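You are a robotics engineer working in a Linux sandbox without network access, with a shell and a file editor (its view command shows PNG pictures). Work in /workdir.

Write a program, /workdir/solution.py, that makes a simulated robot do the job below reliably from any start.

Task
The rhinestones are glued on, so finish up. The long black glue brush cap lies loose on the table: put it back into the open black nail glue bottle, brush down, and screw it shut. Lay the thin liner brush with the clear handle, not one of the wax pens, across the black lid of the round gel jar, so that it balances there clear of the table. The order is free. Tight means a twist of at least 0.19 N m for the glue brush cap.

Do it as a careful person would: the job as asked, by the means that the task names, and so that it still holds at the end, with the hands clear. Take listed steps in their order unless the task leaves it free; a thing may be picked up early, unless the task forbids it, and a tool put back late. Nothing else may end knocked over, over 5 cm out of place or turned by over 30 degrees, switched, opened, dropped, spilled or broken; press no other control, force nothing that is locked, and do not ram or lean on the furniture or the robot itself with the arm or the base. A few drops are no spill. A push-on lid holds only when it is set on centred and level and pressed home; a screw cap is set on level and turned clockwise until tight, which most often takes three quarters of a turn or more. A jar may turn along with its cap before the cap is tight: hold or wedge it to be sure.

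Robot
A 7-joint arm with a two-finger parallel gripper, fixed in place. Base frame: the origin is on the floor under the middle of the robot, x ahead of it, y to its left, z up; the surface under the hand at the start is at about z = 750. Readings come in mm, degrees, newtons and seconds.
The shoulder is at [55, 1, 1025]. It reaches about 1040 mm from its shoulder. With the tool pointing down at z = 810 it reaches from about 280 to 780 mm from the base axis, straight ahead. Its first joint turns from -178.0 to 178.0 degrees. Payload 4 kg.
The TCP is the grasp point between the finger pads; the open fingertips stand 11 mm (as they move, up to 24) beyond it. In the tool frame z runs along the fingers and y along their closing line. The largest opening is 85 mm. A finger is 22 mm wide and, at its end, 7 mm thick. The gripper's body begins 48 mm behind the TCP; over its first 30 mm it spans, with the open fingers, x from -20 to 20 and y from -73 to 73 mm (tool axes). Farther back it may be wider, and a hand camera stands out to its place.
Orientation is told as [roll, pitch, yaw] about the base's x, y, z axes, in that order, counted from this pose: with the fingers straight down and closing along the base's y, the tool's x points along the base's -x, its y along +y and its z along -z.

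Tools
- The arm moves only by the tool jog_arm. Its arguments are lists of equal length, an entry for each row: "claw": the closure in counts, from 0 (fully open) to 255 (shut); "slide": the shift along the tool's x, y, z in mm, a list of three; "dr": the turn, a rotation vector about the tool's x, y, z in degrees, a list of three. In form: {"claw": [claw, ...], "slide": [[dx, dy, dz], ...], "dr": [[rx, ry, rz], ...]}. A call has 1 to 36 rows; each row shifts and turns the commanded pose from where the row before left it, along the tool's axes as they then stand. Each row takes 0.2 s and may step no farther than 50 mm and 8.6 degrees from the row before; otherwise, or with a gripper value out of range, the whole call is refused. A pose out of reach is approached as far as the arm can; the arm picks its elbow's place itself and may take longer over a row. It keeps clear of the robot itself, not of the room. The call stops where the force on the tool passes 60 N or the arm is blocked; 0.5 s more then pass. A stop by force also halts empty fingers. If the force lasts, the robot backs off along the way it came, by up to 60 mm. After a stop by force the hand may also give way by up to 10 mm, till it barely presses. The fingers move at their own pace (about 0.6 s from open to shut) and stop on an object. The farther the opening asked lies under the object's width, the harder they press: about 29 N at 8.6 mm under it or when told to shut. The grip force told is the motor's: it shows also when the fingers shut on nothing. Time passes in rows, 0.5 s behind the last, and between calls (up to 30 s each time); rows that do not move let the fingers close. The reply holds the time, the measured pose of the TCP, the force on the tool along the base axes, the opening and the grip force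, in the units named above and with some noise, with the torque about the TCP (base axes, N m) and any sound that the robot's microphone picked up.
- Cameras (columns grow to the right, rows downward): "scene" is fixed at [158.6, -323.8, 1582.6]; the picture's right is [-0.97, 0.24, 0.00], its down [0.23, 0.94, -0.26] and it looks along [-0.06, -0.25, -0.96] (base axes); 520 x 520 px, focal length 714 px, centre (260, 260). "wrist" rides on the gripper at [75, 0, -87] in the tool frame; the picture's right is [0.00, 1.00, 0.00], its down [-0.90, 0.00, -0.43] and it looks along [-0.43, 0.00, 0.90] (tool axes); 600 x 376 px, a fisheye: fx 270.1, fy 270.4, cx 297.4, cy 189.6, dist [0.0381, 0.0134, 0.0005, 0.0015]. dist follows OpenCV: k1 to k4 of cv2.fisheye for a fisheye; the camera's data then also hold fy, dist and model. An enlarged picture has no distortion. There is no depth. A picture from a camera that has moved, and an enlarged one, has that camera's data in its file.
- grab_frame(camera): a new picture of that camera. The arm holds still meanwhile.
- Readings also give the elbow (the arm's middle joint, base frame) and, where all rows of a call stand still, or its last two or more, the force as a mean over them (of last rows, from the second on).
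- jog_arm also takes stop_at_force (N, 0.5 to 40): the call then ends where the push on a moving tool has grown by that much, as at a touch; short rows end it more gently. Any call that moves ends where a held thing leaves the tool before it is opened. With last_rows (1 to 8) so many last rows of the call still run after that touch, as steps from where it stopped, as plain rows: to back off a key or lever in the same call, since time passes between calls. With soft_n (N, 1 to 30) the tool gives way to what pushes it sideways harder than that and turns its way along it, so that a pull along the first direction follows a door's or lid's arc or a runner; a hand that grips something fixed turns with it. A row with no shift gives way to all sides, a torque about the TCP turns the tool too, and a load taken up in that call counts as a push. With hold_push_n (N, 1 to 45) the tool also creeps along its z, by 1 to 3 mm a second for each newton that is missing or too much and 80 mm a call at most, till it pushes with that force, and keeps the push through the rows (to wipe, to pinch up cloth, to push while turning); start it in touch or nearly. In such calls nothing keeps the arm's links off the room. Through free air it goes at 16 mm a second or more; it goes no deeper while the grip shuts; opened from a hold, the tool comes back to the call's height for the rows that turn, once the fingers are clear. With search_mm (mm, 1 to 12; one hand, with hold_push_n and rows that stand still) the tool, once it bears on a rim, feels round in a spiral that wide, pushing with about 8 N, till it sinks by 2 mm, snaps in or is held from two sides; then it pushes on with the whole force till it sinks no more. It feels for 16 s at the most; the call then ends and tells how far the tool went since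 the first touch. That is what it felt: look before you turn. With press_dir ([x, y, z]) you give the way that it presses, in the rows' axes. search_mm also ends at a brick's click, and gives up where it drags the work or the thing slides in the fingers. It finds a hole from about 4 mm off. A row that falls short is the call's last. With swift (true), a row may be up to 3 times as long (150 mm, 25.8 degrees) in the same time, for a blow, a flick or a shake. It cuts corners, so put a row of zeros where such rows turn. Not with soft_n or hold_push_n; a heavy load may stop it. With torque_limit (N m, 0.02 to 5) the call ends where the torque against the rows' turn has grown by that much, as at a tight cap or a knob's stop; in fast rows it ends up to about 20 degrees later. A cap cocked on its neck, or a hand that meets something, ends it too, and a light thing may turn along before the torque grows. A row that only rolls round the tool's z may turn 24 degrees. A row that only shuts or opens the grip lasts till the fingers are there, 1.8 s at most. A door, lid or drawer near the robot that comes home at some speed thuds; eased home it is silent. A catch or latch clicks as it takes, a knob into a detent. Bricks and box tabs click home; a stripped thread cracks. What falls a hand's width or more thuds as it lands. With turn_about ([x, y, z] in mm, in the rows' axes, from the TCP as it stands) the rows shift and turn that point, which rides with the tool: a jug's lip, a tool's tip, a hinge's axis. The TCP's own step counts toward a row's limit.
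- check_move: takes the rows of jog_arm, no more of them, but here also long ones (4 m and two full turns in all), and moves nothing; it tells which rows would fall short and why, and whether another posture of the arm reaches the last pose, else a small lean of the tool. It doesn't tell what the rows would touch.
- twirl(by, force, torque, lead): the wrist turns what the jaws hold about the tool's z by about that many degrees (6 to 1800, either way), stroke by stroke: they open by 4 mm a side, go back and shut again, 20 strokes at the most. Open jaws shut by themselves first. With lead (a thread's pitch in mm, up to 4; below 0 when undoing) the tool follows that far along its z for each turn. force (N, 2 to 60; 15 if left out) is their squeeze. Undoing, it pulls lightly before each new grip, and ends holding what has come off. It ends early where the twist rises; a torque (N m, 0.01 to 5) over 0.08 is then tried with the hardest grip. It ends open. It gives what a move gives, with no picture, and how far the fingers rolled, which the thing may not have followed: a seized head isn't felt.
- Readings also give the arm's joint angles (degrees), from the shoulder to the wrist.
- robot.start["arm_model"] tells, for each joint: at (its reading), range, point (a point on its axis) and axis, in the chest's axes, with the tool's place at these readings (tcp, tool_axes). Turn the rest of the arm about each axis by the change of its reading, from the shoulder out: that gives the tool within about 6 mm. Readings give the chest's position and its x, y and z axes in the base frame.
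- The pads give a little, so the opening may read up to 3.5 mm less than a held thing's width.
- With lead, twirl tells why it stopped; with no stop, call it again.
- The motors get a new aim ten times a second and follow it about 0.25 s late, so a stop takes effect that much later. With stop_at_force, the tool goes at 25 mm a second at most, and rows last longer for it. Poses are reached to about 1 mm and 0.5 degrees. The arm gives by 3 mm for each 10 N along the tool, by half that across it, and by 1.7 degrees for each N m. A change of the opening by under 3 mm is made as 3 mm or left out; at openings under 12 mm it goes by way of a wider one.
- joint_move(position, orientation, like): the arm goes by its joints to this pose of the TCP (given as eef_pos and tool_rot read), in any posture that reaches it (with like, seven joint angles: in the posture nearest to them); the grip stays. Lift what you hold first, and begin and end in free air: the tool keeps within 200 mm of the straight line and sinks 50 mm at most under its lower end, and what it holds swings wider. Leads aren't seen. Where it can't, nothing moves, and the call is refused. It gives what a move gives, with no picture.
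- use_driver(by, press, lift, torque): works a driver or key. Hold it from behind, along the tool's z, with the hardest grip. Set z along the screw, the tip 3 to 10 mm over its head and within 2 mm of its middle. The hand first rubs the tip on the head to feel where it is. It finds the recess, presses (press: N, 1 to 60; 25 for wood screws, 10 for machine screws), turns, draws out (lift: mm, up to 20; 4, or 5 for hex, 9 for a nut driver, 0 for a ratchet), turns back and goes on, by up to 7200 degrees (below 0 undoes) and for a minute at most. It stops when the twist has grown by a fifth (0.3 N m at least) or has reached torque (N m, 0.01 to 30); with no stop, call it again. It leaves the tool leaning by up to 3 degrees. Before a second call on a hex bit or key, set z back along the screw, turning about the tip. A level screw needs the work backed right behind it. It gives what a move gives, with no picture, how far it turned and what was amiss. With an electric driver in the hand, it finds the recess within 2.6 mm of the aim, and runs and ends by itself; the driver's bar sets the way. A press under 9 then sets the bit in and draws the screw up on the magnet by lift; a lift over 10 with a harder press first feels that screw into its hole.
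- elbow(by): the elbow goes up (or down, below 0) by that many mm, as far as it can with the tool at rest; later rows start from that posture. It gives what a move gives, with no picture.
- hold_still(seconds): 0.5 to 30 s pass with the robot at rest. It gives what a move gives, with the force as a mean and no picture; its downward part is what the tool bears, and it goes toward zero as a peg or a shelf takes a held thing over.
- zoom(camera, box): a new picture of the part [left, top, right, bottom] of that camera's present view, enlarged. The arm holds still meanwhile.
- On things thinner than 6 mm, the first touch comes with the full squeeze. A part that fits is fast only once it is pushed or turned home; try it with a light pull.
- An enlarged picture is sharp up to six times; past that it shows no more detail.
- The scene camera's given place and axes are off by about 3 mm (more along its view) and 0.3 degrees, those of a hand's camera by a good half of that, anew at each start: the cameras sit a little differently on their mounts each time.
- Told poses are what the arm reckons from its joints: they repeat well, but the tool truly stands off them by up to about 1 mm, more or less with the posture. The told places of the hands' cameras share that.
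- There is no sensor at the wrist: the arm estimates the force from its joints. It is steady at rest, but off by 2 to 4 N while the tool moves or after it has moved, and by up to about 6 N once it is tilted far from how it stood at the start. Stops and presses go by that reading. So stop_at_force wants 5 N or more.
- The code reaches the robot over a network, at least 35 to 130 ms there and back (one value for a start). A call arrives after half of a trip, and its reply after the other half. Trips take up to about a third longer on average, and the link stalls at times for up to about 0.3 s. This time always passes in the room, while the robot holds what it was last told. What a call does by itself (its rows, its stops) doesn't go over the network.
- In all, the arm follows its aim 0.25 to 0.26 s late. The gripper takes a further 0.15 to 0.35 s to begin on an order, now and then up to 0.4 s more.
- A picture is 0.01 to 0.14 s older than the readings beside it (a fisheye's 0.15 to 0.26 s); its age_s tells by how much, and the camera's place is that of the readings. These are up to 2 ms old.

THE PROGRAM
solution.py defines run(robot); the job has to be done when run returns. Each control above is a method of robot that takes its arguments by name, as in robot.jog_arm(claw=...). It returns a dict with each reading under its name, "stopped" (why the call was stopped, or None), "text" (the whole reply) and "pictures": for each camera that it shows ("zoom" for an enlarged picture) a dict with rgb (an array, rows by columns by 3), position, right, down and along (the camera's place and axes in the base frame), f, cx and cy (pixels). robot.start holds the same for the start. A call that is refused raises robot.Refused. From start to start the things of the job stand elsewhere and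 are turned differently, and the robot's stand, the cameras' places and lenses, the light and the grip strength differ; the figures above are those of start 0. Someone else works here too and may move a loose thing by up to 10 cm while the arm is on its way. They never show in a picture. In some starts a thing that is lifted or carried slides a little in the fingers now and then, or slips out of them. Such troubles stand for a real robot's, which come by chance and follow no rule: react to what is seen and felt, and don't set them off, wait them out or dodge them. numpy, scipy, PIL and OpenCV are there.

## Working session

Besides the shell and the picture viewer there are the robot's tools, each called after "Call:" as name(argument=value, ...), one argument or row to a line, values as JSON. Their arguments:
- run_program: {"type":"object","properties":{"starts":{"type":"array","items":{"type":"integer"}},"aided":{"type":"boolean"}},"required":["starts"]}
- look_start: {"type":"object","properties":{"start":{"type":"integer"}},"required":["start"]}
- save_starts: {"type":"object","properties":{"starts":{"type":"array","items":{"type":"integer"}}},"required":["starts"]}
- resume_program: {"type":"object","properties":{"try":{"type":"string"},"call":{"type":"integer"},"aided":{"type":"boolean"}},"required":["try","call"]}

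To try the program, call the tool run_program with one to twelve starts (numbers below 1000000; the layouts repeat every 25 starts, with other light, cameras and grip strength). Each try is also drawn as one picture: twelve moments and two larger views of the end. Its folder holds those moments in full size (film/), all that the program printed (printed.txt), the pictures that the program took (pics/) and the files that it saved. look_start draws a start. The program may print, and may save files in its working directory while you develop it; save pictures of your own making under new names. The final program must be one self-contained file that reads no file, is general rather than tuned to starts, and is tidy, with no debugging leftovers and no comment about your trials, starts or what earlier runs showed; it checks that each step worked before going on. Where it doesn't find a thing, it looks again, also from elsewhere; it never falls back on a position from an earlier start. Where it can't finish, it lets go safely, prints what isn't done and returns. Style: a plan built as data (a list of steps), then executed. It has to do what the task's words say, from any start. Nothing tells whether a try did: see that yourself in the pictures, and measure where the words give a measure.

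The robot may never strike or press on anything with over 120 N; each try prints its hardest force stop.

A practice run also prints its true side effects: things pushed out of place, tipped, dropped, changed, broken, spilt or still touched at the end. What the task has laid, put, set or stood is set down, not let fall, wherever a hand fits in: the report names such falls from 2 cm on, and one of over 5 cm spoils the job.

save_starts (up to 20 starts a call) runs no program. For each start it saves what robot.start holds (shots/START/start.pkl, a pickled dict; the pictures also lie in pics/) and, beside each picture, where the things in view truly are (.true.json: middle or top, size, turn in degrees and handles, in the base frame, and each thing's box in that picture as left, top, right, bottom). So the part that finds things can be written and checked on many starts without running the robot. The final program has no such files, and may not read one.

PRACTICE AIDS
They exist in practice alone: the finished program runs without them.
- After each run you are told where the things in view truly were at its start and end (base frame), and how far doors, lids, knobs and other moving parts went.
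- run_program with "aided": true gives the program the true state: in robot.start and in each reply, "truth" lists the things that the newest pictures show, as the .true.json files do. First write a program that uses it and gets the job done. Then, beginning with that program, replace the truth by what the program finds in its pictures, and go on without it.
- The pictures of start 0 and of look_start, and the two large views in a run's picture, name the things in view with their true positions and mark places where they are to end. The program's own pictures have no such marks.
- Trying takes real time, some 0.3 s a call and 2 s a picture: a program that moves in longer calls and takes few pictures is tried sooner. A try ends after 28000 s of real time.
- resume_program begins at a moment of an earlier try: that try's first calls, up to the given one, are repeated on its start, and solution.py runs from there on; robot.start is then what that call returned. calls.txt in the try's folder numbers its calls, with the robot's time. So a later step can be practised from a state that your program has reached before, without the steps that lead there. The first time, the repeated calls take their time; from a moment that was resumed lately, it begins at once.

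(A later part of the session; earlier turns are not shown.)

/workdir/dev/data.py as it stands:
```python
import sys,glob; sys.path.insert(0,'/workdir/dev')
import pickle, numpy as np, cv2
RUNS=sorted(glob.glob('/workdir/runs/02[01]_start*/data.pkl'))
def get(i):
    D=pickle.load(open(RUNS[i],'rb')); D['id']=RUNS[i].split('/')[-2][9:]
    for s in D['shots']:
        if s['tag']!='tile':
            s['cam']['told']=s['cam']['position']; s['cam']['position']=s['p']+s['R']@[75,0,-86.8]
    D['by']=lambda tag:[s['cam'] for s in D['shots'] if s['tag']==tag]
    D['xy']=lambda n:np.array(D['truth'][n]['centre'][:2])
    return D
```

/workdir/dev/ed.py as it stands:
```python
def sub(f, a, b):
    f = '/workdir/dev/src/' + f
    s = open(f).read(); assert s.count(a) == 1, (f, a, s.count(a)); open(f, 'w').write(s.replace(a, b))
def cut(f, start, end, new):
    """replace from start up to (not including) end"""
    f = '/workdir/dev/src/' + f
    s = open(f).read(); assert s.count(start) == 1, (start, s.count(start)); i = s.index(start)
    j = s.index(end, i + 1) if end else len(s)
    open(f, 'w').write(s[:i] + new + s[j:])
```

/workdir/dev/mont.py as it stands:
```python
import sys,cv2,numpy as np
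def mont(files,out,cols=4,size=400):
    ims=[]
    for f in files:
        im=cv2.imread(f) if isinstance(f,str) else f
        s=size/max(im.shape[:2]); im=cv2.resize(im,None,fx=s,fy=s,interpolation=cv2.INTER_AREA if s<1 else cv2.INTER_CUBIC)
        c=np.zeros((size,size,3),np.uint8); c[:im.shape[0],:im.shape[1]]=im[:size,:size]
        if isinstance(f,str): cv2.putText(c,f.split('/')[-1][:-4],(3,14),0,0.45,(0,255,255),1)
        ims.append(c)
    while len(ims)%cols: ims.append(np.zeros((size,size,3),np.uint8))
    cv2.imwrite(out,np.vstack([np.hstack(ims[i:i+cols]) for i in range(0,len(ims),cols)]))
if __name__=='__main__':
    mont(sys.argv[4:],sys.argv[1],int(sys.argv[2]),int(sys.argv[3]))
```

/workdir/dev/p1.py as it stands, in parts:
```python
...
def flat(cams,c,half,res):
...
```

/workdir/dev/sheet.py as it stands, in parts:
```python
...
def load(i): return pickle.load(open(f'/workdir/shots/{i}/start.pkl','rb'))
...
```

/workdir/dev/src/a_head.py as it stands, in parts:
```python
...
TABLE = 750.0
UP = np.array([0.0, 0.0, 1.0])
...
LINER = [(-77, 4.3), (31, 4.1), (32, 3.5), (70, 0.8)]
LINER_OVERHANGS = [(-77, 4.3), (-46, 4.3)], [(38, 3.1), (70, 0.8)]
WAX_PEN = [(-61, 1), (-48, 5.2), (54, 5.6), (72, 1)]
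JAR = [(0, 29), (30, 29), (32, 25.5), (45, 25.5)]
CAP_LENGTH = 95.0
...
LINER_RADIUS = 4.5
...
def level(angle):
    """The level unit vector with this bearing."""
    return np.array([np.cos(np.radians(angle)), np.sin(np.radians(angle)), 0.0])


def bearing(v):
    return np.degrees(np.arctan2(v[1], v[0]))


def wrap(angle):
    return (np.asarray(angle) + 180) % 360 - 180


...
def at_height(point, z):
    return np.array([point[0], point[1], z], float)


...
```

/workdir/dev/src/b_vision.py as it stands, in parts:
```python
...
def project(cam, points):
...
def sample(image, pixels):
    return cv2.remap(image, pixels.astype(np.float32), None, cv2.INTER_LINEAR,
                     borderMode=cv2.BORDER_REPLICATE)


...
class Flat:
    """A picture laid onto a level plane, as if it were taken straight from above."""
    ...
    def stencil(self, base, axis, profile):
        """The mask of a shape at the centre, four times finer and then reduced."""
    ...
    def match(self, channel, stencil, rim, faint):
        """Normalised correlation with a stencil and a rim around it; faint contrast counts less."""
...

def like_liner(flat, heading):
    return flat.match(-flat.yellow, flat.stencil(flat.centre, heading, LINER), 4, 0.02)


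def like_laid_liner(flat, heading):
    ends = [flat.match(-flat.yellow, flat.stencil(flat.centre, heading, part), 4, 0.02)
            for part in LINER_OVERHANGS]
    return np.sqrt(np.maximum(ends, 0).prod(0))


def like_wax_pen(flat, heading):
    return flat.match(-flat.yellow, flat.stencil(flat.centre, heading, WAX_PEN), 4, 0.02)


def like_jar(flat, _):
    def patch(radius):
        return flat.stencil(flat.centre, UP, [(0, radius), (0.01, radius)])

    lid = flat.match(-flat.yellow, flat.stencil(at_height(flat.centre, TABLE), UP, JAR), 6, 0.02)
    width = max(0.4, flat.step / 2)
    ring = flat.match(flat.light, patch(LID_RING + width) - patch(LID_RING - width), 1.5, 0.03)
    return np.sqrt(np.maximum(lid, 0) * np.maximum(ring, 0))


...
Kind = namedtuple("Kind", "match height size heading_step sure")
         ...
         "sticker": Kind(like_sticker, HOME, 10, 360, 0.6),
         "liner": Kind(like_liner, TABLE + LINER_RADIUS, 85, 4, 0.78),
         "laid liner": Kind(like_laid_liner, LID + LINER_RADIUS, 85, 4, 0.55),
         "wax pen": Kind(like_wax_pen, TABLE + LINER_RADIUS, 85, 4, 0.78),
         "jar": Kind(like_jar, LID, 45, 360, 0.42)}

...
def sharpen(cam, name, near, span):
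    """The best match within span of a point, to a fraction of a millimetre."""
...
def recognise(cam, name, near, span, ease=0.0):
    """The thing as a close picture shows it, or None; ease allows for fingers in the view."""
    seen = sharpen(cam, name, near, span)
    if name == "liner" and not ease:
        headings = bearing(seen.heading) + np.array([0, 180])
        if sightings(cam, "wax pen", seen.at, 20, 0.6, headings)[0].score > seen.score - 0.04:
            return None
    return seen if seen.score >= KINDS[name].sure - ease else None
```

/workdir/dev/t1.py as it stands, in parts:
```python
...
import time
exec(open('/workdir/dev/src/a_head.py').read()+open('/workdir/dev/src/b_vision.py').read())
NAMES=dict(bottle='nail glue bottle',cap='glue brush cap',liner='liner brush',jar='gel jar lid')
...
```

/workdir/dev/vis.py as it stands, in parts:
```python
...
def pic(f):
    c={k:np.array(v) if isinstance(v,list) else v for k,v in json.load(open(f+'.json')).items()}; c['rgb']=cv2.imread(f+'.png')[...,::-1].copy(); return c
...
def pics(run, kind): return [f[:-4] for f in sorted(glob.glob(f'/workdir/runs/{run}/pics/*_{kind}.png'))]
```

Call:
run_program(
  starts=[8,1,2,4],
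  aided=true,
)

```text
start 8: the program ran to its end; ended at 454 s after 267 calls; force stops 0; side effects: none; picture: runs/031_start8/film.png
truly, at the start (base frame, mm): nail glue bottle middle [345.0, -650.0, 778.0], turned -93.0 degrees; liner brush middle [131.0, -574.0, 755.0], turned -67.0 degrees; gel jar lid middle [116.0, -646.0, 789.0], turned 0.0 degrees; pearl wax pen middle [349.0, -480.0, 755.0], turned -67.0 degrees; primer brush cap middle [75.0, -533.0, 787.0], turned 8.0 degrees; glue brush cap middle [280.0, -567.0, 759.0], turned 0.0 degrees; cotton swab middle [71.0, -486.0, 752.0], turned 102.0 degrees; primer bottle middle [75.0, -533.0, 774.0], turned 8.0 degrees; coiled cord middle [161.0, -405.0, 678.0]; blue wax pen middle [56.0, -533.0, 756.0], turned 97.0 degrees; nail drill handpiece middle [547.0, -465.0, 766.0], turned 0.0 degrees; builder gel jar middle [116.0, -646.0, 770.0], turned 0.0 degrees; handpiece cradle middle [550.0, -465.0, 761.0], turned 0.0 degrees
truly, at the end (base frame, mm): nail glue bottle middle [341.0, -625.0, 778.0], turned 10.0 degrees; liner brush middle [121.0, -646.0, 800.0], turned -7.0 degrees; gel jar lid middle [116.0, -646.0, 789.0], turned 0.0 degrees; primer brush cap middle [75.0, -533.0, 787.0], turned 8.0 degrees; builder gel jar middle [116.0, -646.0, 770.0], turned 0.0 degrees; primer bottle middle [75.0, -533.0, 774.0], turned 8.0 degrees; blue wax pen middle [56.0, -533.0, 756.0], turned 97.0 degrees; cotton swab middle [71.0, -486.0, 752.0], turned 102.0 degrees; quilted arm rest middle [216.0, -792.0, 772.0]; drill power switch middle [-132.0, -543.0, 822.0], turned to -13.0 degrees (shut -13.0, open 13.0); glue brush cap middle [341.0, -625.0, 803.0], turned 137.0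 degrees; direction slider middle [-140.0, -503.0, 825.0], slid to 0.0 (shut 0.0, open 14.0); nail drill control box middle [-170.0, -525.0, 785.0], turned 0.0 degrees; gel curing lamp middle [-180.0, -825.0, 800.0], turned 0.0 degrees; pearl wax pen middle [349.0, -480.0, 755.0], turned -67.0 degrees; coiled cord middle [161.0, -405.0, 678.0]
truly, parts that move: drill power switch turns from -13 (shut) to 13 (open) degrees: -13 at the start, -13 to -13 on the way, -13 at the end; direction slider slides from 0 (shut) to 14 (open) mm: 0 at the start, 0 to 0 on the way, 0 at the end; speed dial turns from 0 (shut) to 270 (open) degrees: 0 at the start, 0 to 0 on the way, 0 at the end; dust collector switch turns from -13 (shut) to 13 (open) degrees: -13 at the start, -13 to -13 on the way, -13 at the end; sanding band turns from 0 (shut) to 360 (open) degrees: -0 at the start, -0 to -0 on the way, -0 at the end; ninety second button slides from 0 (shut) to 2 (open) mm: -0 at the start, -0 to -0 on the way, -0 at the end
peck [0.00 0.00] 2.95 [0.36 0.21] 
 78 bottle in view 0.45 [0.47 0.64]  C[343, -617, 814]t2 B[344, -618]y-93t1 rel116
 78 miss [-0.71 0.79] 
 81 peck [1 -1] -0.57 [1.11 -0.16] 
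 82 bottle in view 0.51 [1.39 -0.59]  C[344, -618, 811]t2 B[345, -619]y-93t2 rel116
 85 -- find the cap's top 
 98 top [344.54 -619.08 858.03] 0.06  C[345, -619, 810]t0 B[345, -619]y-93t0 rel116
 98 -- screw the cap down 
110 top [344.27 -619.05 855.48] 0.10  C[345, -619, 808]t0 B[345, -619]y-96t0 rel239
123 top [344.39 -619.36 853.17] 0.11  C[345, -619, 806]t0 B[345, -619]y-100t0 rel3
137 top [341.22 -619.76 851.04] 0.21  C[342, -620, 803]t0 B[342, -620]y-118t0 rel141
151 top [338.64 -622.50 851.22] 0.15  C[339, -622, 803]t0 B[339, -622]y3t0 rel141
151 -- tighten the cap 
162 pressed -0.80 37.40 [0.26 -0.60 22.58] 681.98 
167 tight False 30.00 39.50 [0.76 0.10 22.38] 
176 top [340.91 -622.72 851.70] 0.08  C[341, -623, 803]t0 B[341, -623]y-61t0 rel128
tighten the cap: the cap is not tight
178 -- find the cap's top 
185 top [340.53 -622.56 851.61] 0.05  C[341, -623, 803]t0 B[341, -623]y-61t0 rel128
185 -- screw the cap down 
199 top [340.59 -624.02 851.01] 0.01  C[341, -624, 803]t0 B[341, -624]y59t0 rel128
199 -- tighten the cap 
210 pressed 0.20 37.50 [0.61 -0.38 22.69] 684.16 
215    ! [] stopped in row 3: the torque grew by the amount asked; the commanded pose is now the measured one
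215 tight True 1.70 37.20 [0.41 -1.08 23.49] 
221 top [340.67 -624.70 850.99] 0.22  C[341, -625, 803]t0 B[341, -625]y10t0 rel127
221 -- survey again 
233 -- find the jar  C[341, -625, 803]t0 B[341, -625]y10t0 rel127
236   recognise jar <[114.60 -645.49 795.00] 0.0 s0.84>  C[341, -625, 803]t0 B[341, -625]y10t0 rel127
236 -- find the liner 
239   recognise liner <[129.40 -573.09 754.50] -67.0 s0.90>  C[341, -625, 803]t0 B[341, -625]y10t0 rel127
239 -- take the liner 
239 liner grip -5 0.00 -0.96 
245   recognise liner <[130.40 -573.69 754.50] -67.0 s0.91>  C[341, -625, 803]t0 B[341, -625]y10t0 rel127
247 touch 749.78 [1.00 -0.60 0.00] 
249 grip 9.40 
251 -- lay the liner 
251 laying 0.67 
256   recognise jar <[114.60 -645.09 795.00] 0.0 s0.56>  C[341, -625, 803]t0 B[341, -625]y10t0 rel127
256   recognise laid liner <[117.80 -644.94 829.80] -7.0 s0.68> 
256 in hand [-1.86 -0.38 0.00] 9.00 
258 set down [-0.23 0.13 0.00] 
263 -- check the liner 
267   recognise laid liner <[119.80 -645.89 799.50] -7.0 s0.81>  C[341, -625, 803]t0 B[341, -625]y10t0 rel127
267 check [0.61 -0.24 4.50] 
Done.
cpu 26 calls 267

start 1: the program ran to its end; ended at 346 s after 194 calls; force stops 0; side effects: none; picture: runs/031_start1/film.png
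truly, at the start (base frame, mm): nail glue bottle middle [431.0, -545.0, 778.0], turned -10.0 degrees; liner brush middle [463.0, -420.0, 755.0], turned -22.0 degrees; gel jar lid middle [503.0, -481.0, 789.0], turned 45.0 degrees; pearl wax pen middle [551.0, -199.0, 755.0], turned -22.0 degrees; nail drill handpiece middle [680.0, -48.0, 766.0], turned 45.0 degrees; handpiece cradle middle [682.0, -46.0, 761.0], turned 45.0 degrees; glue brush cap middle [564.0, -309.0, 759.0], turned 45.0 degrees; primer brush cap middle [394.0, -431.0, 787.0], turned 53.0 degrees; coiled cord middle [365.0, -279.0, 678.0]; cotton swab middle [358.0, -400.0, 752.0], turned 147.0 degrees; primer bottle middle [394.0, -431.0, 774.0], turned 53.0 degrees; blue wax pen middle [381.0, -444.0, 756.0], turned 142.0 degrees; paper towel middle [763.0, -254.0, 751.0], its own corners [[839.0, -230.0, 750.0], [839.0, -230.0, 751.0], [791.0, -329.0, 751.0], [791.0, -329.0, 750.0]], 53% lying open
truly, at the end (base frame, mm): nail glue bottle middle [433.0, -548.0, 778.0], turned 48.0 degrees; liner brush middle [484.0, -489.0, 800.0], turned -157.0 degrees; gel jar lid middle [503.0, -481.0, 789.0], turned 45.0 degrees; glue brush cap middle [433.0, -548.0, 803.0], turned 124.0 degrees; primer brush cap middle [394.0, -431.0, 787.0], turned 53.0 degrees; builder gel jar middle [503.0, -481.0, 770.0], turned 45.0 degrees; primer bottle middle [394.0, -431.0, 774.0], turned 53.0 degrees; blue wax pen middle [381.0, -444.0, 756.0], turned 142.0 degrees; cotton swab middle [358.0, -400.0, 752.0], turned 147.0 degrees; quilted arm rest middle [677.0, -514.0, 772.0]; drill power switch middle [255.0, -584.0, 822.0], turned to -13.0 degrees (shut -13.0, open 13.0); direction slider middle [221.0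, -561.0, 825.0], slid to 0.0 (shut 0.0, open 14.0); speed dial middle [212.0, -624.0, 826.0], turned to 0.0 degrees (shut 0.0, open 270.0); nail drill control box middle [216.0, -598.0, 785.0], turned 45.0 degrees; ninety second button middle [488.0, -827.0, 850.0], slid to -0.0 (shut 0.0, open 2.0); gel curing lamp middle [421.0, -817.0, 800.0], turned 45.0 degrees
truly, parts that move: direction slider slides from 0 (shut) to 14 (open) mm: 0 at the start, 0 to 0 on the way, 0 at the end; drill power switch turns from -13 (shut) to 13 (open) degrees: -13 at the start, -13 to -13 on the way, -13 at the end; speed dial turns from 0 (shut) to 270 (open) degrees: 0 at the start, 0 to 0 on the way, 0 at the end; dust collector switch turns from -13 (shut) to 13 (open) degrees: -13 at the start, -13 to -13 on the way, -13 at the end; sanding band turns from 0 (shut) to 360 (open) degrees: -0 at the start, -0 to -0 on the way, -0 at the end; ninety second button slides from 0 (shut) to 2 (open) mm: -0 at the start, -0 to -0 on the way, -0 at the end
4.0 s0.77>  C[564, -309, 759]t90 B[431, -545]y-10t0
 31 -- make room 
 31 -- take the cap 
 31 cap grip 13 15.00 2.25 
 37   recognise cap <[577.23 -322.07 759.00] 135.0 s0.70>  C[564, -309, 759]t90 B[431, -545]y-10t0
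 40 touch 749.67 [1.40 0.00 0.00] 
 42 grip 18.50 
 44 -- aim the cap 
 53 hover [-73.00 46.00 -0.00 120.00 40.00 -64.00 -9.00] 
 54 held 0.74 [-1.95 -0.23 2.49] [-2.53 0.03 0.25] 18.00  C[431, -545, 894]t0 B[431, -545]y-10t0 rel65
 57 held 0.74 [-0.08 -0.03 0.00] [-0.10 0.17 -0.07] 18.00  C[430, -545, 862]t1 B[431, -545]y-10t0 rel65
 57 bottle in view 0.64 [0.08 0.14] 
 58 -- set the cap on 
 59 peck [0.00 0.00] -1.69 [0.73 -1.02] 
 60 bottle in view 0.57 [0.78 -0.84]  C[430, -546, 811]t1 B[431, -546]y-10t1 rel65
 64 -- find the cap's top 
 76 top [431.74 -546.12 857.91] 0.17  C[431, -546, 810]t0 B[431, -546]y-10t0 rel65
 76 -- screw the cap down 
 88 top [431.48 -546.08 855.82] 0.33  C[431, -546, 808]t0 B[431, -546]y-13t0 rel188
101 top [431.00 -546.95 853.49] 0.38  C[431, -548, 806]t0 B[431, -548]y-17t0 rel311
113 top [431.46 -547.74 851.26] 0.33  C[431, -548, 803]t0 B[431, -548]y-37t0 rel91
125 top [432.55 -548.81 851.20] 0.25  C[432, -549, 803]t0 B[432, -549]y84t0 rel91
125 -- tighten the cap 
136 pressed -0.10 39.50 [0.35 -0.39 22.80] 663.19 
141    ! [] stopped in row 2: the torque grew by the amount asked; the commanded pose is now the measured one
141 tight True 1.20 38.60 [1.25 0.01 23.40] 
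148 top [432.37 -547.60 849.69] 0.01  C[433, -548, 803]t0 B[433, -548]y48t0 rel76
148 -- survey again 
160 -- find the jar  C[433, -548, 803]t0 B[433, -548]y48t0 rel76
163   recognise jar <[503.13 -480.57 795.00] 0.0 s0.80>  C[433, -548, 803]t0 B[433, -548]y48t0 rel76
163 -- find the liner 
166   recognise liner <[438.83 -409.47 754.50] 158.0 s0.83>  C[433, -548, 803]t0 B[433, -548]y48t0 rel76
166 -- take the liner 
166 liner grip -5 0.00 -0.24 
171   recognise liner <[439.83 -410.27 754.50] 158.0 s0.84>  C[433, -548, 803]t0 B[433, -548]y48t0 rel76
173 touch 749.92 [1.00 -0.80 0.00] 
175 grip 9.20 
177 -- lay the liner 
177 laying 5.17 
182   recognise jar <[503.13 -480.97 795.00] 0.0 s0.45>  C[433, -548, 803]t0 B[433, -548]y48t0 rel76
182   recognise laid liner [NO <[495.59 -477.06 828.88] 29.0 s0.48>] 
182 in hand None 8.80 
185 set down [-0.40 -0.28 -0.60] 
190 -- check the liner 
194   recognise laid liner <[484.33 -488.77 799.50] -157.0 s0.74>  C[433, -548, 803]t0 B[433, -548]y48t0 rel76
194 check [-14.55 -5.99 4.50] 
Done.
cpu 27 calls 194

start 2: the program ran to its end; ended at 390 s after 230 calls; force stops 0; side effects: none; picture: runs/031_start2/film.png
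truly, at the start (base frame, mm): nail glue bottle middle [4.0, -585.0, 778.0], turned 11.0 degrees; liner brush middle [79.0, -499.0, 755.0], turned 168.0 degrees; gel jar lid middle [16.0, -646.0, 789.0], turned 0.0 degrees; primer brush cap middle [-25.0, -533.0, 787.0], turned 8.0 degrees; direction slider middle [-240.0, -503.0, 825.0], slid to 0.0 (shut 0.0, open 14.0); primer bottle middle [-25.0, -533.0, 774.0], turned 8.0 degrees; drill power switch middle [-232.0, -543.0, 822.0], turned to -13.0 degrees (shut -13.0, open 13.0); cotton swab middle [-29.0, -486.0, 752.0], turned 102.0 degrees; blue wax pen middle [-44.0, -533.0, 756.0], turned 97.0 degrees; speed dial middle [-291.0, -542.0, 826.0], turned to 0.0 degrees (shut 0.0, open 270.0); nail drill control box middle [-270.0, -525.0, 785.0], turned 0.0 degrees; builder gel jar middle [16.0, -646.0, 770.0], turned 0.0 degrees; coiled cord middle [61.0, -405.0, 678.0]; glue brush cap middle [180.0, -567.0, 759.0], turned 0.0 degrees; pearl wax pen middle [249.0, -480.0, 755.0], turned -67.0 degrees
truly, at the end (base frame, mm): nail glue bottle middle [4.0, -584.0, 778.0], turned 118.0 degrees; liner brush middle [12.0, -644.0, 800.0], turned 153.0 degrees; gel jar lid middle [16.0, -646.0, 789.0], turned 0.0 degrees; glue brush cap middle [4.0, -584.0, 803.0], turned 74.0 degrees; primer brush cap middle [-25.0, -533.0, 787.0], turned 8.0 degrees; builder gel jar middle [16.0, -646.0, 770.0], turned 0.0 degrees; primer bottle middle [-25.0, -533.0, 774.0], turned 8.0 degrees; blue wax pen middle [-44.0, -533.0, 756.0], turned 97.0 degrees; cotton swab middle [-29.0, -486.0, 752.0], turned 102.0 degrees; quilted arm rest middle [116.0, -792.0, 772.0]; drill power switch middle [-232.0, -543.0, 822.0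], turned to -13.0 degrees (shut -13.0, open 13.0); direction slider middle [-240.0, -503.0, 825.0], slid to 0.0 (shut 0.0, open 14.0); speed dial middle [-291.0, -542.0, 826.0], turned to 0.0 degrees (shut 0.0, open 270.0); nail drill control box middle [-270.0, -525.0, 785.0], turned 0.0 degrees; ninety second button middle [-240.0, -880.0, 850.0], slid to -0.0 (shut 0.0, open 2.0); pearl wax pen middle [249.0, -480.0, 755.0], turned -67.0 degrees
truly, parts that move: direction slider slides from 0 (shut) to 14 (open) mm: 0 at the start, 0 to 0 on the way, 0 at the end; drill power switch turns from -13 (shut) to 13 (open) degrees: -13 at the start, -13 to -13 on the way, -13 at the end; speed dial turns from 0 (shut) to 270 (open) degrees: 0 at the start, 0 to 0 on the way, 0 at the end; sanding band turns from 0 (shut) to 360 (open) degrees: -0 at the start, -0 to -0 on the way, -0 at the end; ninety second button slides from 0 (shut) to 2 (open) mm: -0 at the start, -0 to -0 on the way, -0 at the end
 -0.30 -1.47] 17.90  C[5, -584, 895]t0 B[4, -585]y11t0 rel308
 50 held 0.74 [0.28 0.04 -0.64] [0.35 0.25 -0.38] 17.90  C[4, -585, 861]t1 B[4, -585]y11t0 rel308
 50 bottle in view 0.41 [0.17 0.11] 
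 51 -- set the cap on 
 52 peck [0.00 0.00] -0.65 [0.35 0.41] 
 53 bottle in view 0.58 [0.05 0.16]  C[4, -585, 810]t1 B[4, -585]y11t1 rel308
 56 -- find the cap's top 
 68 top [3.35 -585.30 858.28] 0.19  C[3, -585, 810]t0 B[3, -585]y11t0 rel308
 68 -- screw the cap down 
 81 top [3.52 -586.45 855.91] 0.00  C[3, -586, 808]t0 B[3, -586]y5t0 rel74
 92 top [4.67 -585.61 853.63] 0.32  C[4, -585, 806]t0 B[4, -585]y1t0 rel199
103 top [5.51 -586.76 851.42] 0.16  C[5, -587, 803]t0 B[5, -587]y-16t0 rel336
114 top [6.09 -587.26 851.52] 0.23  C[6, -587, 803]t0 B[6, -587]y107t0 rel333
114 -- tighten the cap 
125 pressed -1.00 44.90 [-0.19 -1.04 22.48] 589.63 
130 tight False 29.80 45.30 [-1.19 0.16 22.18] 
139 top [5.27 -585.05 851.06] 0.26  C[5, -585, 803]t0 B[5, -585]y46t0 rel317
tighten the cap: the cap is not tight
141 -- find the cap's top 
148 top [5.06 -585.20 850.86] 0.23  C[5, -585, 803]t0 B[5, -585]y46t0 rel317
148 -- screw the cap down 
160 top [4.56 -584.64 850.98] 0.01  C[4, -584, 803]t0 B[4, -584]y166t0 rel317
160 -- tighten the cap 
171 pressed -0.20 45.50 [0.24 -0.56 22.82] 587.16 
176    ! [] stopped in row 3: the torque grew by the amount asked; the commanded pose is now the measured one
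176 tight True 1.10 45.90 [-0.56 -0.56 23.62] 
182 top [3.65 -583.80 851.19] 0.23  C[4, -584, 803]t0 B[4, -584]y118t0 rel316
182 -- survey again 
194 -- find the jar  C[4, -584, 803]t0 B[4, -584]y118t0 rel316
197   recognise jar <[15.66 -645.52 795.00] 0.0 s0.86>  C[4, -584, 803]t0 B[4, -584]y118t0 rel316
197 -- find the liner 
201   recognise liner <[78.96 -498.52 754.50] 168.0 s0.86>  C[4, -584, 803]t0 B[4, -584]y118t0 rel316
201 -- take the liner 
201 liner grip -5 0.00 -0.25 
206   recognise liner <[78.96 -498.52 754.50] 168.0 s0.86>  C[4, -584, 803]t0 B[4, -584]y118t0 rel316
209 touch 749.88 [0.00 0.00 0.00] 
211 grip 9.20 
213 -- lay the liner 
213 laying 4.19 
219   recognise jar <[15.66 -645.52 795.00] 0.0 s0.55>  C[4, -584, 803]t0 B[4, -584]y118t0 rel316
219   recognise laid liner <[11.71 -643.61 829.60] 152.0 s0.68> 
219 in hand [0.54 0.17 0.00] 9.20 
221 set down [-0.07 -0.66 -0.10] 
226 -- check the liner 
230   recognise laid liner <[12.26 -644.52 799.50] 152.0 s0.77>  C[4, -584, 803]t0 B[4, -584]y118t0 rel316
230 check [0.68 -1.17 4.50] 
Done.
cpu 27 calls 230

start 4: the program ran to its end; ended at 345 s after 199 calls; force stops 0; side effects: wax pen was pushed out of place; picture: runs/031_start4/film.png
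truly, at the start (base frame, mm): nail glue bottle middle [327.0, -387.0, 778.0], turned -45.0 degrees; liner brush middle [463.0, -349.0, 755.0], turned -22.0 degrees; gel jar lid middle [503.0, -410.0, 789.0], turned 45.0 degrees; primer brush cap middle [394.0, -360.0, 787.0], turned 53.0 degrees; glue brush cap middle [564.0, -239.0, 759.0], turned 45.0 degrees; pearl wax pen middle [551.0, -128.0, 755.0], turned -22.0 degrees; primer bottle middle [394.0, -360.0, 774.0], turned 53.0 degrees; builder gel jar middle [503.0, -410.0, 770.0], turned 45.0 degrees; cotton swab middle [359.0, -329.0, 752.0], turned 147.0 degrees; blue wax pen middle [381.0, -373.0, 756.0], turned 142.0 degrees; coiled cord middle [365.0, -208.0, 678.0]; quilted arm rest middle [677.0, -443.0, 772.0]; paper towel middle [763.0, -183.0, 751.0], its own corners [[839.0, -159.0, 750.0], [839.0, -159.0, 751.0], [791.0, -258.0, 751.0], [791.0, -258.0, 750.0]], 53% lying open; nail drill handpiece middle [680.0, 23.0, 766.0], turned 45.0 degrees; handpiece cradle middle [682.0, 25.0, 761.0], turned 45.0 degrees; drill power switch middle [256.0, -513.0, 822.0], turned to -13.0 degrees (shut -13.0, open 13.0)
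truly, at the end (base frame, mm): nail glue bottle middle [330.0, -386.0, 778.0], turned 16.0 degrees; liner brush middle [463.0, -349.0, 755.0], turned -22.0 degrees; gel jar lid middle [503.0, -410.0, 789.0], turned 45.0 degrees; pearl wax pen middle [487.0, -423.0, 800.0], turned 39.0 degrees; primer brush cap middle [394.0, -360.0, 787.0], turned 53.0 degrees; builder gel jar middle [503.0, -410.0, 770.0], turned 45.0 degrees; glue brush cap middle [330.0, -386.0, 803.0], turned 40.0 degrees; primer bottle middle [394.0, -360.0, 774.0], turned 53.0 degrees; blue wax pen middle [381.0, -373.0, 756.0], turned 142.0 degrees; cotton swab middle [359.0, -329.0, 752.0], turned 147.0 degrees; quilted arm rest middle [677.0, -443.0, 772.0]; drill power switch middle [256.0, -513.0, 822.0], turned to -13.0 degrees (shut -13.0, open 13.0); direction slider middle [221.0, -490.0, 825.0], slid to 0.0 (shut 0.0, open 14.0); speed dial middle [212.0, -554.0, 826.0], turned to 0.0 degrees (shut 0.0, open 270.0); nail drill control box middle [216.0, -527.0, 785.0], turned 45.0 degrees; gel curing lamp middle [421.0, -746.0, 800.0], turned 45.0 degrees
truly, parts that move: drill power switch turns from -13 (shut) to 13 (open) degrees: -13 at the start, -13 to -13 on the way, -13 at the end; direction slider slides from 0 (shut) to 14 (open) mm: 0 at the start, 0 to 0 on the way, 0 at the end; speed dial turns from 0 (shut) to 270 (open) degrees: 0 at the start, 0 to 0 on the way, 0 at the end; ninety second button slides from 0 (shut) to 2 (open) mm: -0 at the start, -0 to -0 on the way, -0 at the end; dust collector switch turns from -13 (shut) to 13 (open) degrees: -13 at the start, -13 to -13 on the way, -13 at the end; sanding band turns from 0 (shut) to 360 (open) degrees: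 -0 at the start, -0 to -0 on the way, -0 at the end
 18.00  C[327, -386, 861]t1 B[327, -387]y-45t0 rel16
 58 bottle in view 0.58 [0.17 0.20] 
 59 -- set the cap on 
 60 peck [0.00 0.00] 2.63 [1.68 0.77] 
 61 bottle in view 0.63 [0.17 0.23]  C[329, -385, 814]t1 B[327, -387]y-45t0 rel16
 61 miss [2.01 1.56] 
 64 peck [-2 -2] 2.63 [-0.80 -1.13] 
 65 bottle in view 0.67 [0.30 0.16]  C[327, -387, 815]t1 B[327, -387]y-45t0 rel16
 65 miss [-0.60 -0.28] 
 68 peck [-2 -1] -1.37 [-0.74 -0.22] 
 69 bottle in view 0.64 [-0.91 -0.22]  C[327, -386, 811]t1 B[327, -387]y-45t1 rel16
 73 -- find the cap's top 
 85 top [326.26 -387.20 858.14] 0.17  C[326, -387, 810]t0 B[326, -387]y-45t0 rel16
 85 -- screw the cap down 
 95 top [326.65 -387.71 856.41] 0.38  C[327, -388, 808]t0 B[327, -388]y-48t0 rel139
105 top [326.05 -386.40 853.87] 0.25  C[326, -387, 806]t0 B[326, -387]y-52t0 rel263
115 top [326.98 -385.53 851.37] 0.14  C[327, -386, 803]t0 B[327, -386]y-72t0 rel44
125 top [327.62 -384.45 851.38] 0.16  C[328, -385, 803]t0 B[328, -385]y51t0 rel40
125 -- tighten the cap 
136 pressed -1.20 44.00 [1.28 -1.75 22.42] 468.40 
141    ! [] stopped in row 3: the torque grew by the amount asked; the commanded pose is now the measured one
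141 tight True 1.60 39.80 [1.78 -1.15 23.12] 
147 top [329.64 -386.12 851.68] 0.04  C[330, -386, 803]t0 B[330, -386]y16t0 rel24
147 -- survey again 
159 -- find the jar  C[330, -386, 803]t0 B[330, -386]y16t0 rel24
162   recognise jar <[502.83 -409.87 795.00] 0.0 s0.85>  C[330, -386, 803]t0 B[330, -386]y16t0 rel24
162 -- find the liner 
165   recognise liner [NO <[438.73 -338.77 754.50] 158.0 s0.82>]  C[330, -386, 803]t0 B[330, -386]y16t0 rel24
168   recognise liner [NO <[436.23 -337.77 754.50] 158.0 s0.81>]  C[330, -386, 803]t0 B[330, -386]y16t0 rel24
171   recognise liner <[569.83 -134.97 754.50] -21.0 s0.80>  C[330, -386, 803]t0 B[330, -386]y16t0 rel24
171 -- take the liner 
171 liner grip -5 0.00 -0.99 
176   recognise liner <[573.03 -136.77 754.50] -21.0 s0.78>  B[330, -386]y16t0 L[463, -349, 755]y-22t0
178 touch 749.87 [3.20 -1.80 0.00] 
180 grip 10.10 
182 -- lay the liner 
182 laying 0.67 
187   recognise jar <[502.43 -409.87 795.00] 0.0 s0.50>  C[330, -386, 803]t0 B[330, -386]y16t0 rel24
187   recognise laid liner [NO <[489.54 -415.03 829.90] 44.0 s0.38>] 
187 in hand None 9.60 
190 set down [-0.19 -1.46 -0.40] 
195 -- check the liner 
199   recognise laid liner <[500.23 -412.47 799.50] 39.0 s0.61>  C[330, -386, 803]t0 B[330, -386]y16t0 rel24
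199 check [-5.79 -5.51 4.50] 
Done.
cpu 38 calls 199
```

```bash
cd /workdir/dev && cat > t22.py <<'EOF'
from vis import *
fs=pics('031_start4','zoom')[-6:-2]+pics('031_start1','zoom')[-4:-2]+pics('031_start2','zoom')[-4:-3]+pics('031_start8','zoom')[-4:-3]
print(fs)
mont('/tmp/m.png',4,450,*[f+'.png' for f in fs]) if 0 else None
cv2.imwrite('/tmp/m.png',np.vstack([np.hstack([cv2.resize(cv2.imread(f+'.png'),(470,470),interpolation=cv2.INTER_AREA) for f in fs[i:i+4]]) for i in (0,4)]))
print([pic(f)['rgb'].shape for f in fs])
EOF
python3 t22.py
```

```text
['/workdir/runs/031_start4/pics/197_zoom', '/workdir/runs/031_start4/pics/200_zoom', '/workdir/runs/031_start4/pics/204_zoom', '/workdir/runs/031_start4/pics/209_zoom', '/workdir/runs/031_start1/pics/197_zoom', '/workdir/runs/031_start1/pics/202_zoom', '/workdir/runs/031_start2/pics/237_zoom', '/workdir/runs/031_start8/pics/275_zoom']
[(600, 600, 3), (600, 600, 3), (600, 600, 3), (600, 600, 3), (600, 600, 3), (600, 600, 3), (600, 600, 3), (600, 600, 3)]
```

View /tmp/m.png

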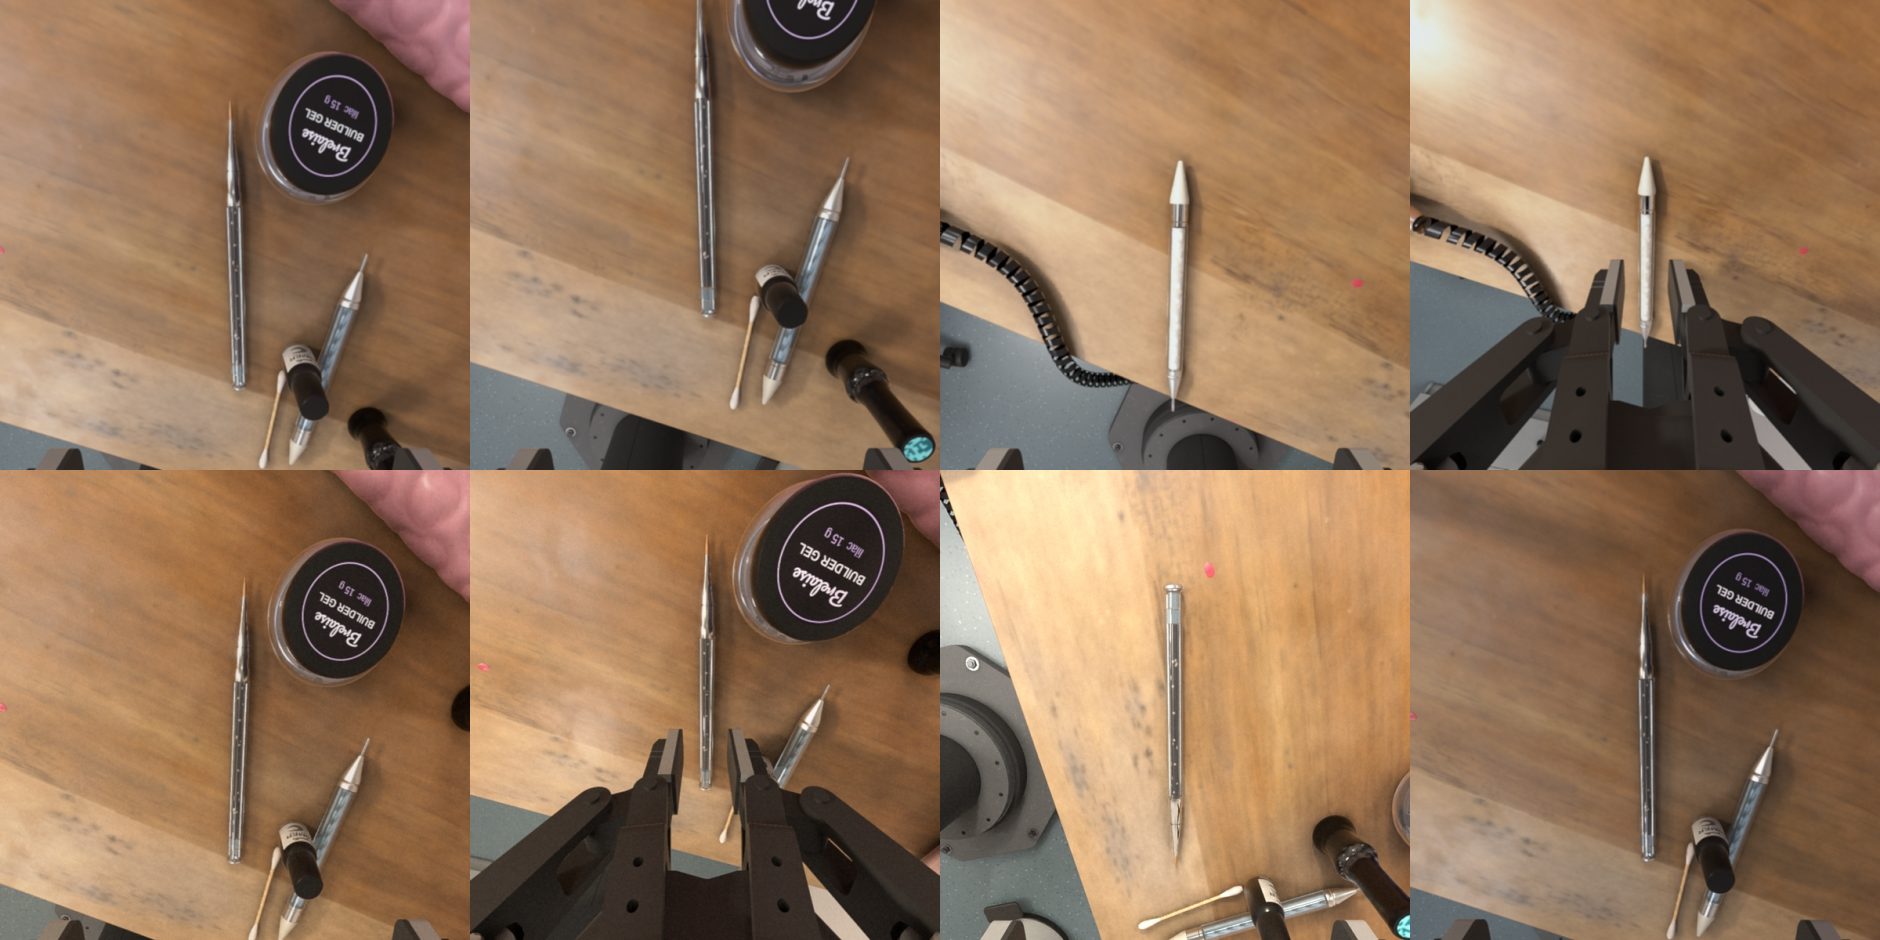

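```bash
cd /workdir/dev && cat data.py; cat > t23.py <<'EOF'
from vis import *
import re
sets={'liner brush':[], 'pearl wax pen':[], 'blue wax pen':[]}
for d in sorted(glob.glob('/workdir/runs/*_start*')):
    run=d.split('/')[-1]; n=int(run.split('start')[1])
    if int(run[:3]) in (28,29,30): continue
    T={}
    for k in (n%25,n%25+25):
        for f in glob.glob(f'/workdir/shots/{k}/pics/*true.json'):
            J=json.load(open(f)); J=J if isinstance(J,list) else J.get('things',J)
            T.update({t['name']:t for t in J})
    for f in pics(run,'zoom'):
        j=json.load(open(f+'.json')); c={k:np.array(v) if isinstance(v,list) else v for k,v in j.items()}
        if c['along'][2]>-0.6 or not 930<c['position'][2]<1080: continue
        for name in sets:
            if name not in T: continue
            t=T[name]; p=np.array(t['centre'],float); h=level(t['yaw'])
            px=project(c,[p+70*h,p-70*h]); sc=c['f']/np.linalg.norm(p-c['position'])
            if (px>0).all() and (px<600).all() and sc>1.5: sets[name].append((f,p,t['yaw']))
for k,v in sets.items(): print(k,len(v),sorted({f.split('/')[3] for f,_,_ in v}))
pickle.dump(sets,open('sets.pkl','wb'))
EOF
python3 t23.py
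```

```text
import sys,glob; sys.path.insert(0,'/workdir/dev')
import pickle, numpy as np, cv2
RUNS=sorted(glob.glob('/workdir/runs/02[01]_start*/data.pkl'))
def get(i):
    D=pickle.load(open(RUNS[i],'rb')); D['id']=RUNS[i].split('/')[-2][9:]
    for s in D['shots']:
        if s['tag']!='tile':
            s['cam']['told']=s['cam']['position']; s['cam']['position']=s['p']+s['R']@[75,0,-86.8]
    D['by']=lambda tag:[s['cam'] for s in D['shots'] if s['tag']==tag]
    D['xy']=lambda n:np.array(D['truth'][n]['centre'][:2])
    return D
liner brush 35 ['004_start0', '019_start0', '020_start40', '020_start41', '021_start42', '021_start43', '021_start44', '021_start45', '021_start46', '021_start48', '021_start49', '021_start52', '021_start55', '021_start57', '021_start58', '024_start0', '027_start0', '027_start3', '027_start8', '031_start1', '031_start2', '031_start4', '031_start8']
pearl wax pen 2 ['006_start0', '031_start4']
blue wax pen 16 ['021_start55', '024_start0', '027_start0', '027_start3', '027_start8', '031_start1', '031_start2', '031_start4', '031_start8']
```

```bash
cd /workdir/dev && python3 - <<'EOF'
from data import *
from collections import Counter
for i in (0,5): D=get(i); print(D['id'],Counter(s['tag'] for s in D['shots']), D['truth']['pearl wax pen'])
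EOF
cat > t24.py <<'EOF'
from vis import *
sets=pickle.load(open('sets.pkl','rb'))
rows=[]
for name,items in sets.items():
    for f,p,yaw in items[::(3 if name=='liner brush' else 3 if 'blue' in name else 1)]:
        c=pic(f); h=level(yaw); n=np.cross(UP,h)
        s,t=np.meshgrid(np.arange(-90,90,.25),np.arange(-9,9,.25))
        pts=at_height(p,754.5)+s[...,None]*h+t[...,None]*n
        im=sample(c['rgb'],project(c,pts))[...,::-1].copy()
        cv2.putText(im,f.split('/')[3],(0,12),0,.4,(0,255,255)); rows.append(im)
while len(rows)%2: rows.append(rows[0]*0)
cv2.imwrite('/tmp/m.png',np.hstack([np.vstack(rows[:len(rows)//2]),np.vstack(rows[len(rows)//2:])]))
EOF
python3 t24.py
```

```text
40 Counter({'tile': 9, 'wide': 3, 'wtile': 3, 'bottle': 2, 'liner': 1, 'jar': 1, 'cap': 1}) {'name': 'pearl wax pen', 'centre': [551.0, -128.0, 755.0], 'size': [145.0, 10.0, 10.0], 'yaw': -22.0, 'tilt': 0, 'foot_top_z': [750.0, 760.0]}
45 Counter({'tile': 9, 'wide': 3, 'wtile': 3, 'bottle': 2, 'liner': 1, 'jar': 1, 'cap': 1}) {'name': 'pearl wax pen', 'centre': [349.0, -480.0, 755.0], 'size': [145.0, 10.0, 10.0], 'yaw': -67.0, 'tilt': 0, 'foot_top_z': [750.0, 760.0]}
```

View /tmp/m.png

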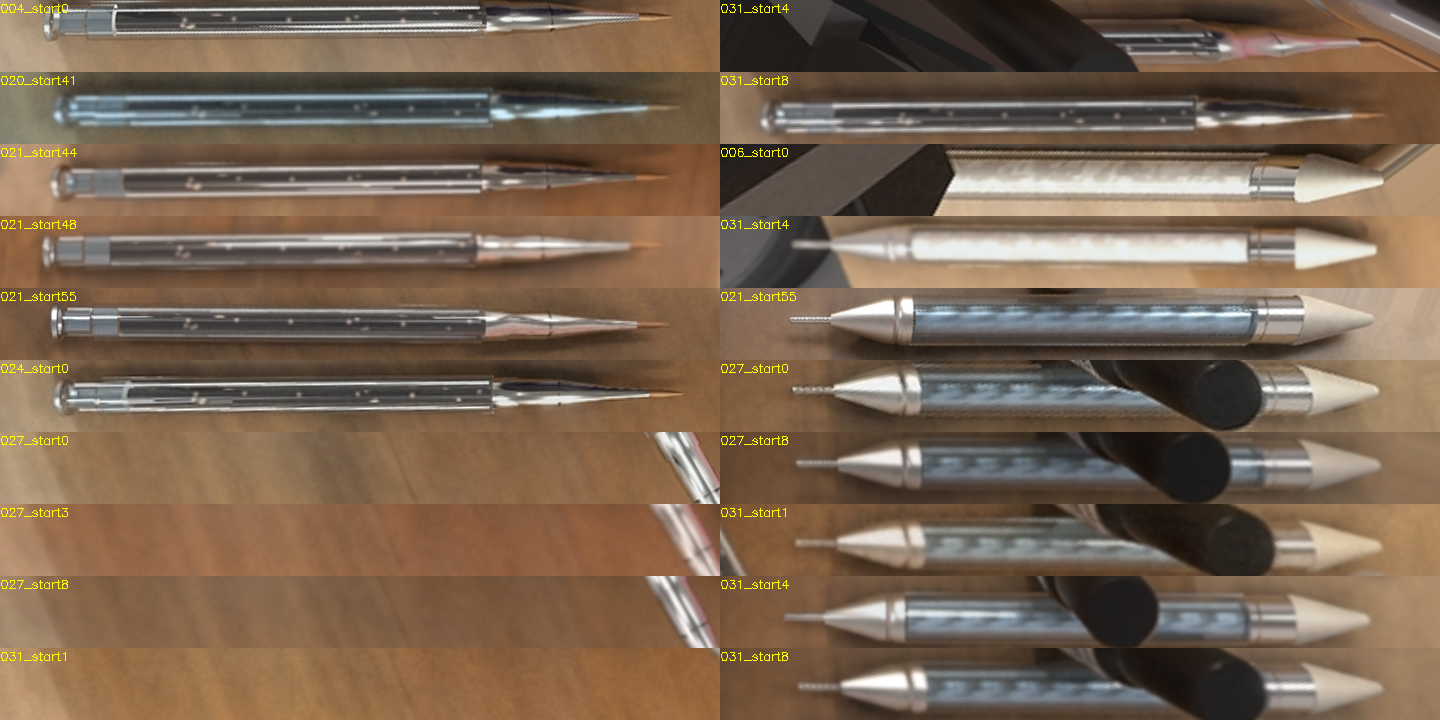

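```bash
cd /workdir/dev && python3 - <<'EOF'
from ed import *
cut('b_vision.py', 'def like_liner', 'def like_laid_liner', '''def like_liner(flat, heading):
    """Less yellow than the wood and, unlike the wax pens, with a dark core between bright edges."""
    shape = flat.match(-flat.yellow, flat.stencil(flat.centre, heading, LINER), 4, 0.02)
    core = flat.match(-flat.light, flat.stencil(flat.centre, heading, LINER_CORE), 1.6, 0.1)
    return shape * (0.6 + 0.4 * core)


''')
cut('b_vision.py', 'def like_wax_pen', 'def like_jar', '')
sub('b_vision.py', '''         "wax pen": Kind(like_wax_pen, TABLE + LINER_RADIUS, 85, 4, 0.78),\n''', '')
sub('b_vision.py', 'Kind(like_liner, TABLE + LINER_RADIUS, 85, 4, 0.78)', 'Kind(like_liner, TABLE + LINER_RADIUS, 85, 3, 0.62)')
cut('b_vision.py', '''    if name == "liner" and not ease:''', '''    return seen if seen.score''', '')
sub('a_head.py', 'WAX_PEN = [(-61, 1), (-48, 5.2), (54, 5.6), (72, 1)]\n', 'LINER_CORE = [(-58, 2.2), (28, 2.2)]\n')
EOF
cat > t25.py <<'EOF'
from vis import *
sets=pickle.load(open('sets.pkl','rb'))
rng=np.random.default_rng(0)
for name,items in sets.items():
    print(name)
    for f,p,yaw in items:
        c=pic(f); p=at_height(p,754.5); t=time.time()
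        s=sharpen(c,'liner',p+[*rng.uniform(-10,10,2),0],25); h=level(yaw)
        if s.score<.3 and name=='liner brush': continue
        fl=Flat(c,s.at,90,.4); m=fl.middle
        sh=fl.match(-fl.yellow, fl.stencil(fl.centre, s.heading, LINER), 4, 0.02)[m,m]
        co=fl.match(-fl.light, fl.stencil(fl.centre, s.heading, LINER_CORE), 1.6, 0.1)[m,m]
        print('  ',f.split('/')[3],f[-8:-5],f'{s.score:.2f} shape {sh:.2f} core {co:.2f} along {(s.at-p)@h:.1f} across {(s.at-p)@np.cross(UP,h):.1f} dh {wrap(bearing(s.heading)-yaw):.0f}  {time.time()-t:.1f}s',flush=True)
EOF
python3 t25.py
```

```text
liner brush
   004_start0 014 0.62 shape 0.82 core 0.38 along -2.4 across -4.2 dh -0  2.2s
   019_start0 017 0.67 shape 0.88 core 0.40 along -2.6 across -1.7 dh -0  2.1s
   020_start40 027 0.72 shape 0.86 core 0.60 along 0.7 across 1.4 dh 0  2.3s
   020_start41 026 0.79 shape 0.90 core 0.72 along 2.7 across 0.1 dh -0  2.2s
   021_start42 026 0.79 shape 0.89 core 0.71 along 0.3 across -3.1 dh -0  2.1s
   021_start43 026 0.67 shape 0.91 core 0.35 along -2.6 across 1.8 dh 0  2.1s
   021_start44 026 0.69 shape 0.85 core 0.53 along -4.5 across -0.0 dh -1  2.2s
   021_start45 027 0.80 shape 0.89 core 0.74 along -1.4 across 0.1 dh 0  2.1s
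   021_start46 026 0.76 shape 0.89 core 0.63 along -3.8 across -0.7 dh -0  2.1s
   021_start48 027 0.65 shape 0.91 core 0.29 along -2.1 across -0.8 dh -1  2.1s
   021_start49 026 0.76 shape 0.89 core 0.65 along 0.7 across -1.2 dh -0  2.1s
   021_start52 026 0.75 shape 0.87 core 0.67 along 2.4 across 1.2 dh 0  2.2s
   021_start55 027 0.77 shape 0.92 core 0.59 along -2.1 across -0.3 dh 0  2.2s
   021_start57 026 0.63 shape 0.89 core 0.27 along -4.1 across 1.0 dh 0  2.3s
   021_start58 026 0.77 shape 0.89 core 0.67 along 0.3 across -3.3 dh -0  2.1s
   024_start0 201 0.66 shape 0.80 core 0.57 along -25.7 across -0.2 dh -180  2.2s
   027_start0 182 0.67 shape 0.81 core 0.58 along -29.0 across -0.2 dh -180  2.1s
   027_start3 187 0.81 shape 0.90 core 0.76 along -2.7 across 0.8 dh -0  2.2s
   027_start8 303 0.79 shape 0.88 core 0.73 along -1.8 across 1.9 dh -0  2.3s
   031_start1 197 0.81 shape 0.90 core 0.73 along -1.8 across -1.0 dh -0  2.1s
   031_start2 237 0.74 shape 0.85 core 0.68 along 0.1 across 1.5 dh 0  2.3s
   031_start4 197 0.82 shape 0.90 core 0.76 along 0.6 across -0.8 dh -0  2.2s
   031_start4 235 0.78 shape 0.91 core 0.65 along -0.0 across 0.5 dh -0  2.1s
   031_start8 275 0.79 shape 0.88 core 0.73 along -1.8 across 2.0 dh -0  2.2s
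pearl wax pen
   006_start0 014 0.30 shape 0.55 core -0.15 along 8.6 across 0.0 dh 1  2.2s
   031_start4 204 0.36 shape 0.79 core -0.37 along 25.8 across -1.3 dh 1  2.2s
blue wax pen
   021_start55 027 0.36 shape 0.70 core -0.22 along -6.2 across -2.4 dh 180  2.3s
   024_start0 201 0.43 shape 0.69 core 0.06 along 14.9 across 0.6 dh 0  2.4s
   027_start0 182 0.43 shape 0.67 core 0.09 along 13.9 across 0.3 dh 0  2.4s
   027_start0 211 0.42 shape 0.67 core 0.06 along 18.5 across -1.6 dh 0  2.5s
   027_start3 187 0.43 shape 0.69 core 0.05 along 19.3 across 0.5 dh 0  2.3s
   027_start3 216 0.41 shape 0.66 core 0.03 along 20.3 across 0.6 dh 0  2.3s
   027_start8 303 0.42 shape 0.69 core 0.04 along 18.4 across -1.1 dh 0  2.3s
   027_start8 334 0.42 shape 0.68 core 0.03 along 19.6 across 0.7 dh 0  2.3s
   031_start1 197 0.43 shape 0.69 core 0.06 along 18.4 across 1.5 dh 1  2.2s
   031_start1 228 0.40 shape 0.66 core 0.03 along 19.5 across 0.9 dh 0  2.2s
   031_start2 268 0.37 shape 0.63 core -0.02 along -8.1 across 0.4 dh 180  2.3s
   031_start4 197 0.43 shape 0.70 core 0.05 along 15.3 across 1.2 dh 0  2.2s
   031_start4 200 0.44 shape 0.74 core -0.02 along 17.2 across 1.4 dh 0  2.2s
   031_start4 235 0.42 shape 0.68 core 0.03 along 16.6 across 0.2 dh 0  2.3s
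   031_start8 275 0.43 shape 0.68 core 0.06 along 18.5 across -1.3 dh 0  2.3s
   031_start8 305 0.42 shape 0.68 core 0.03 along 19.8 across 0.7 dh 0  2.3s
```

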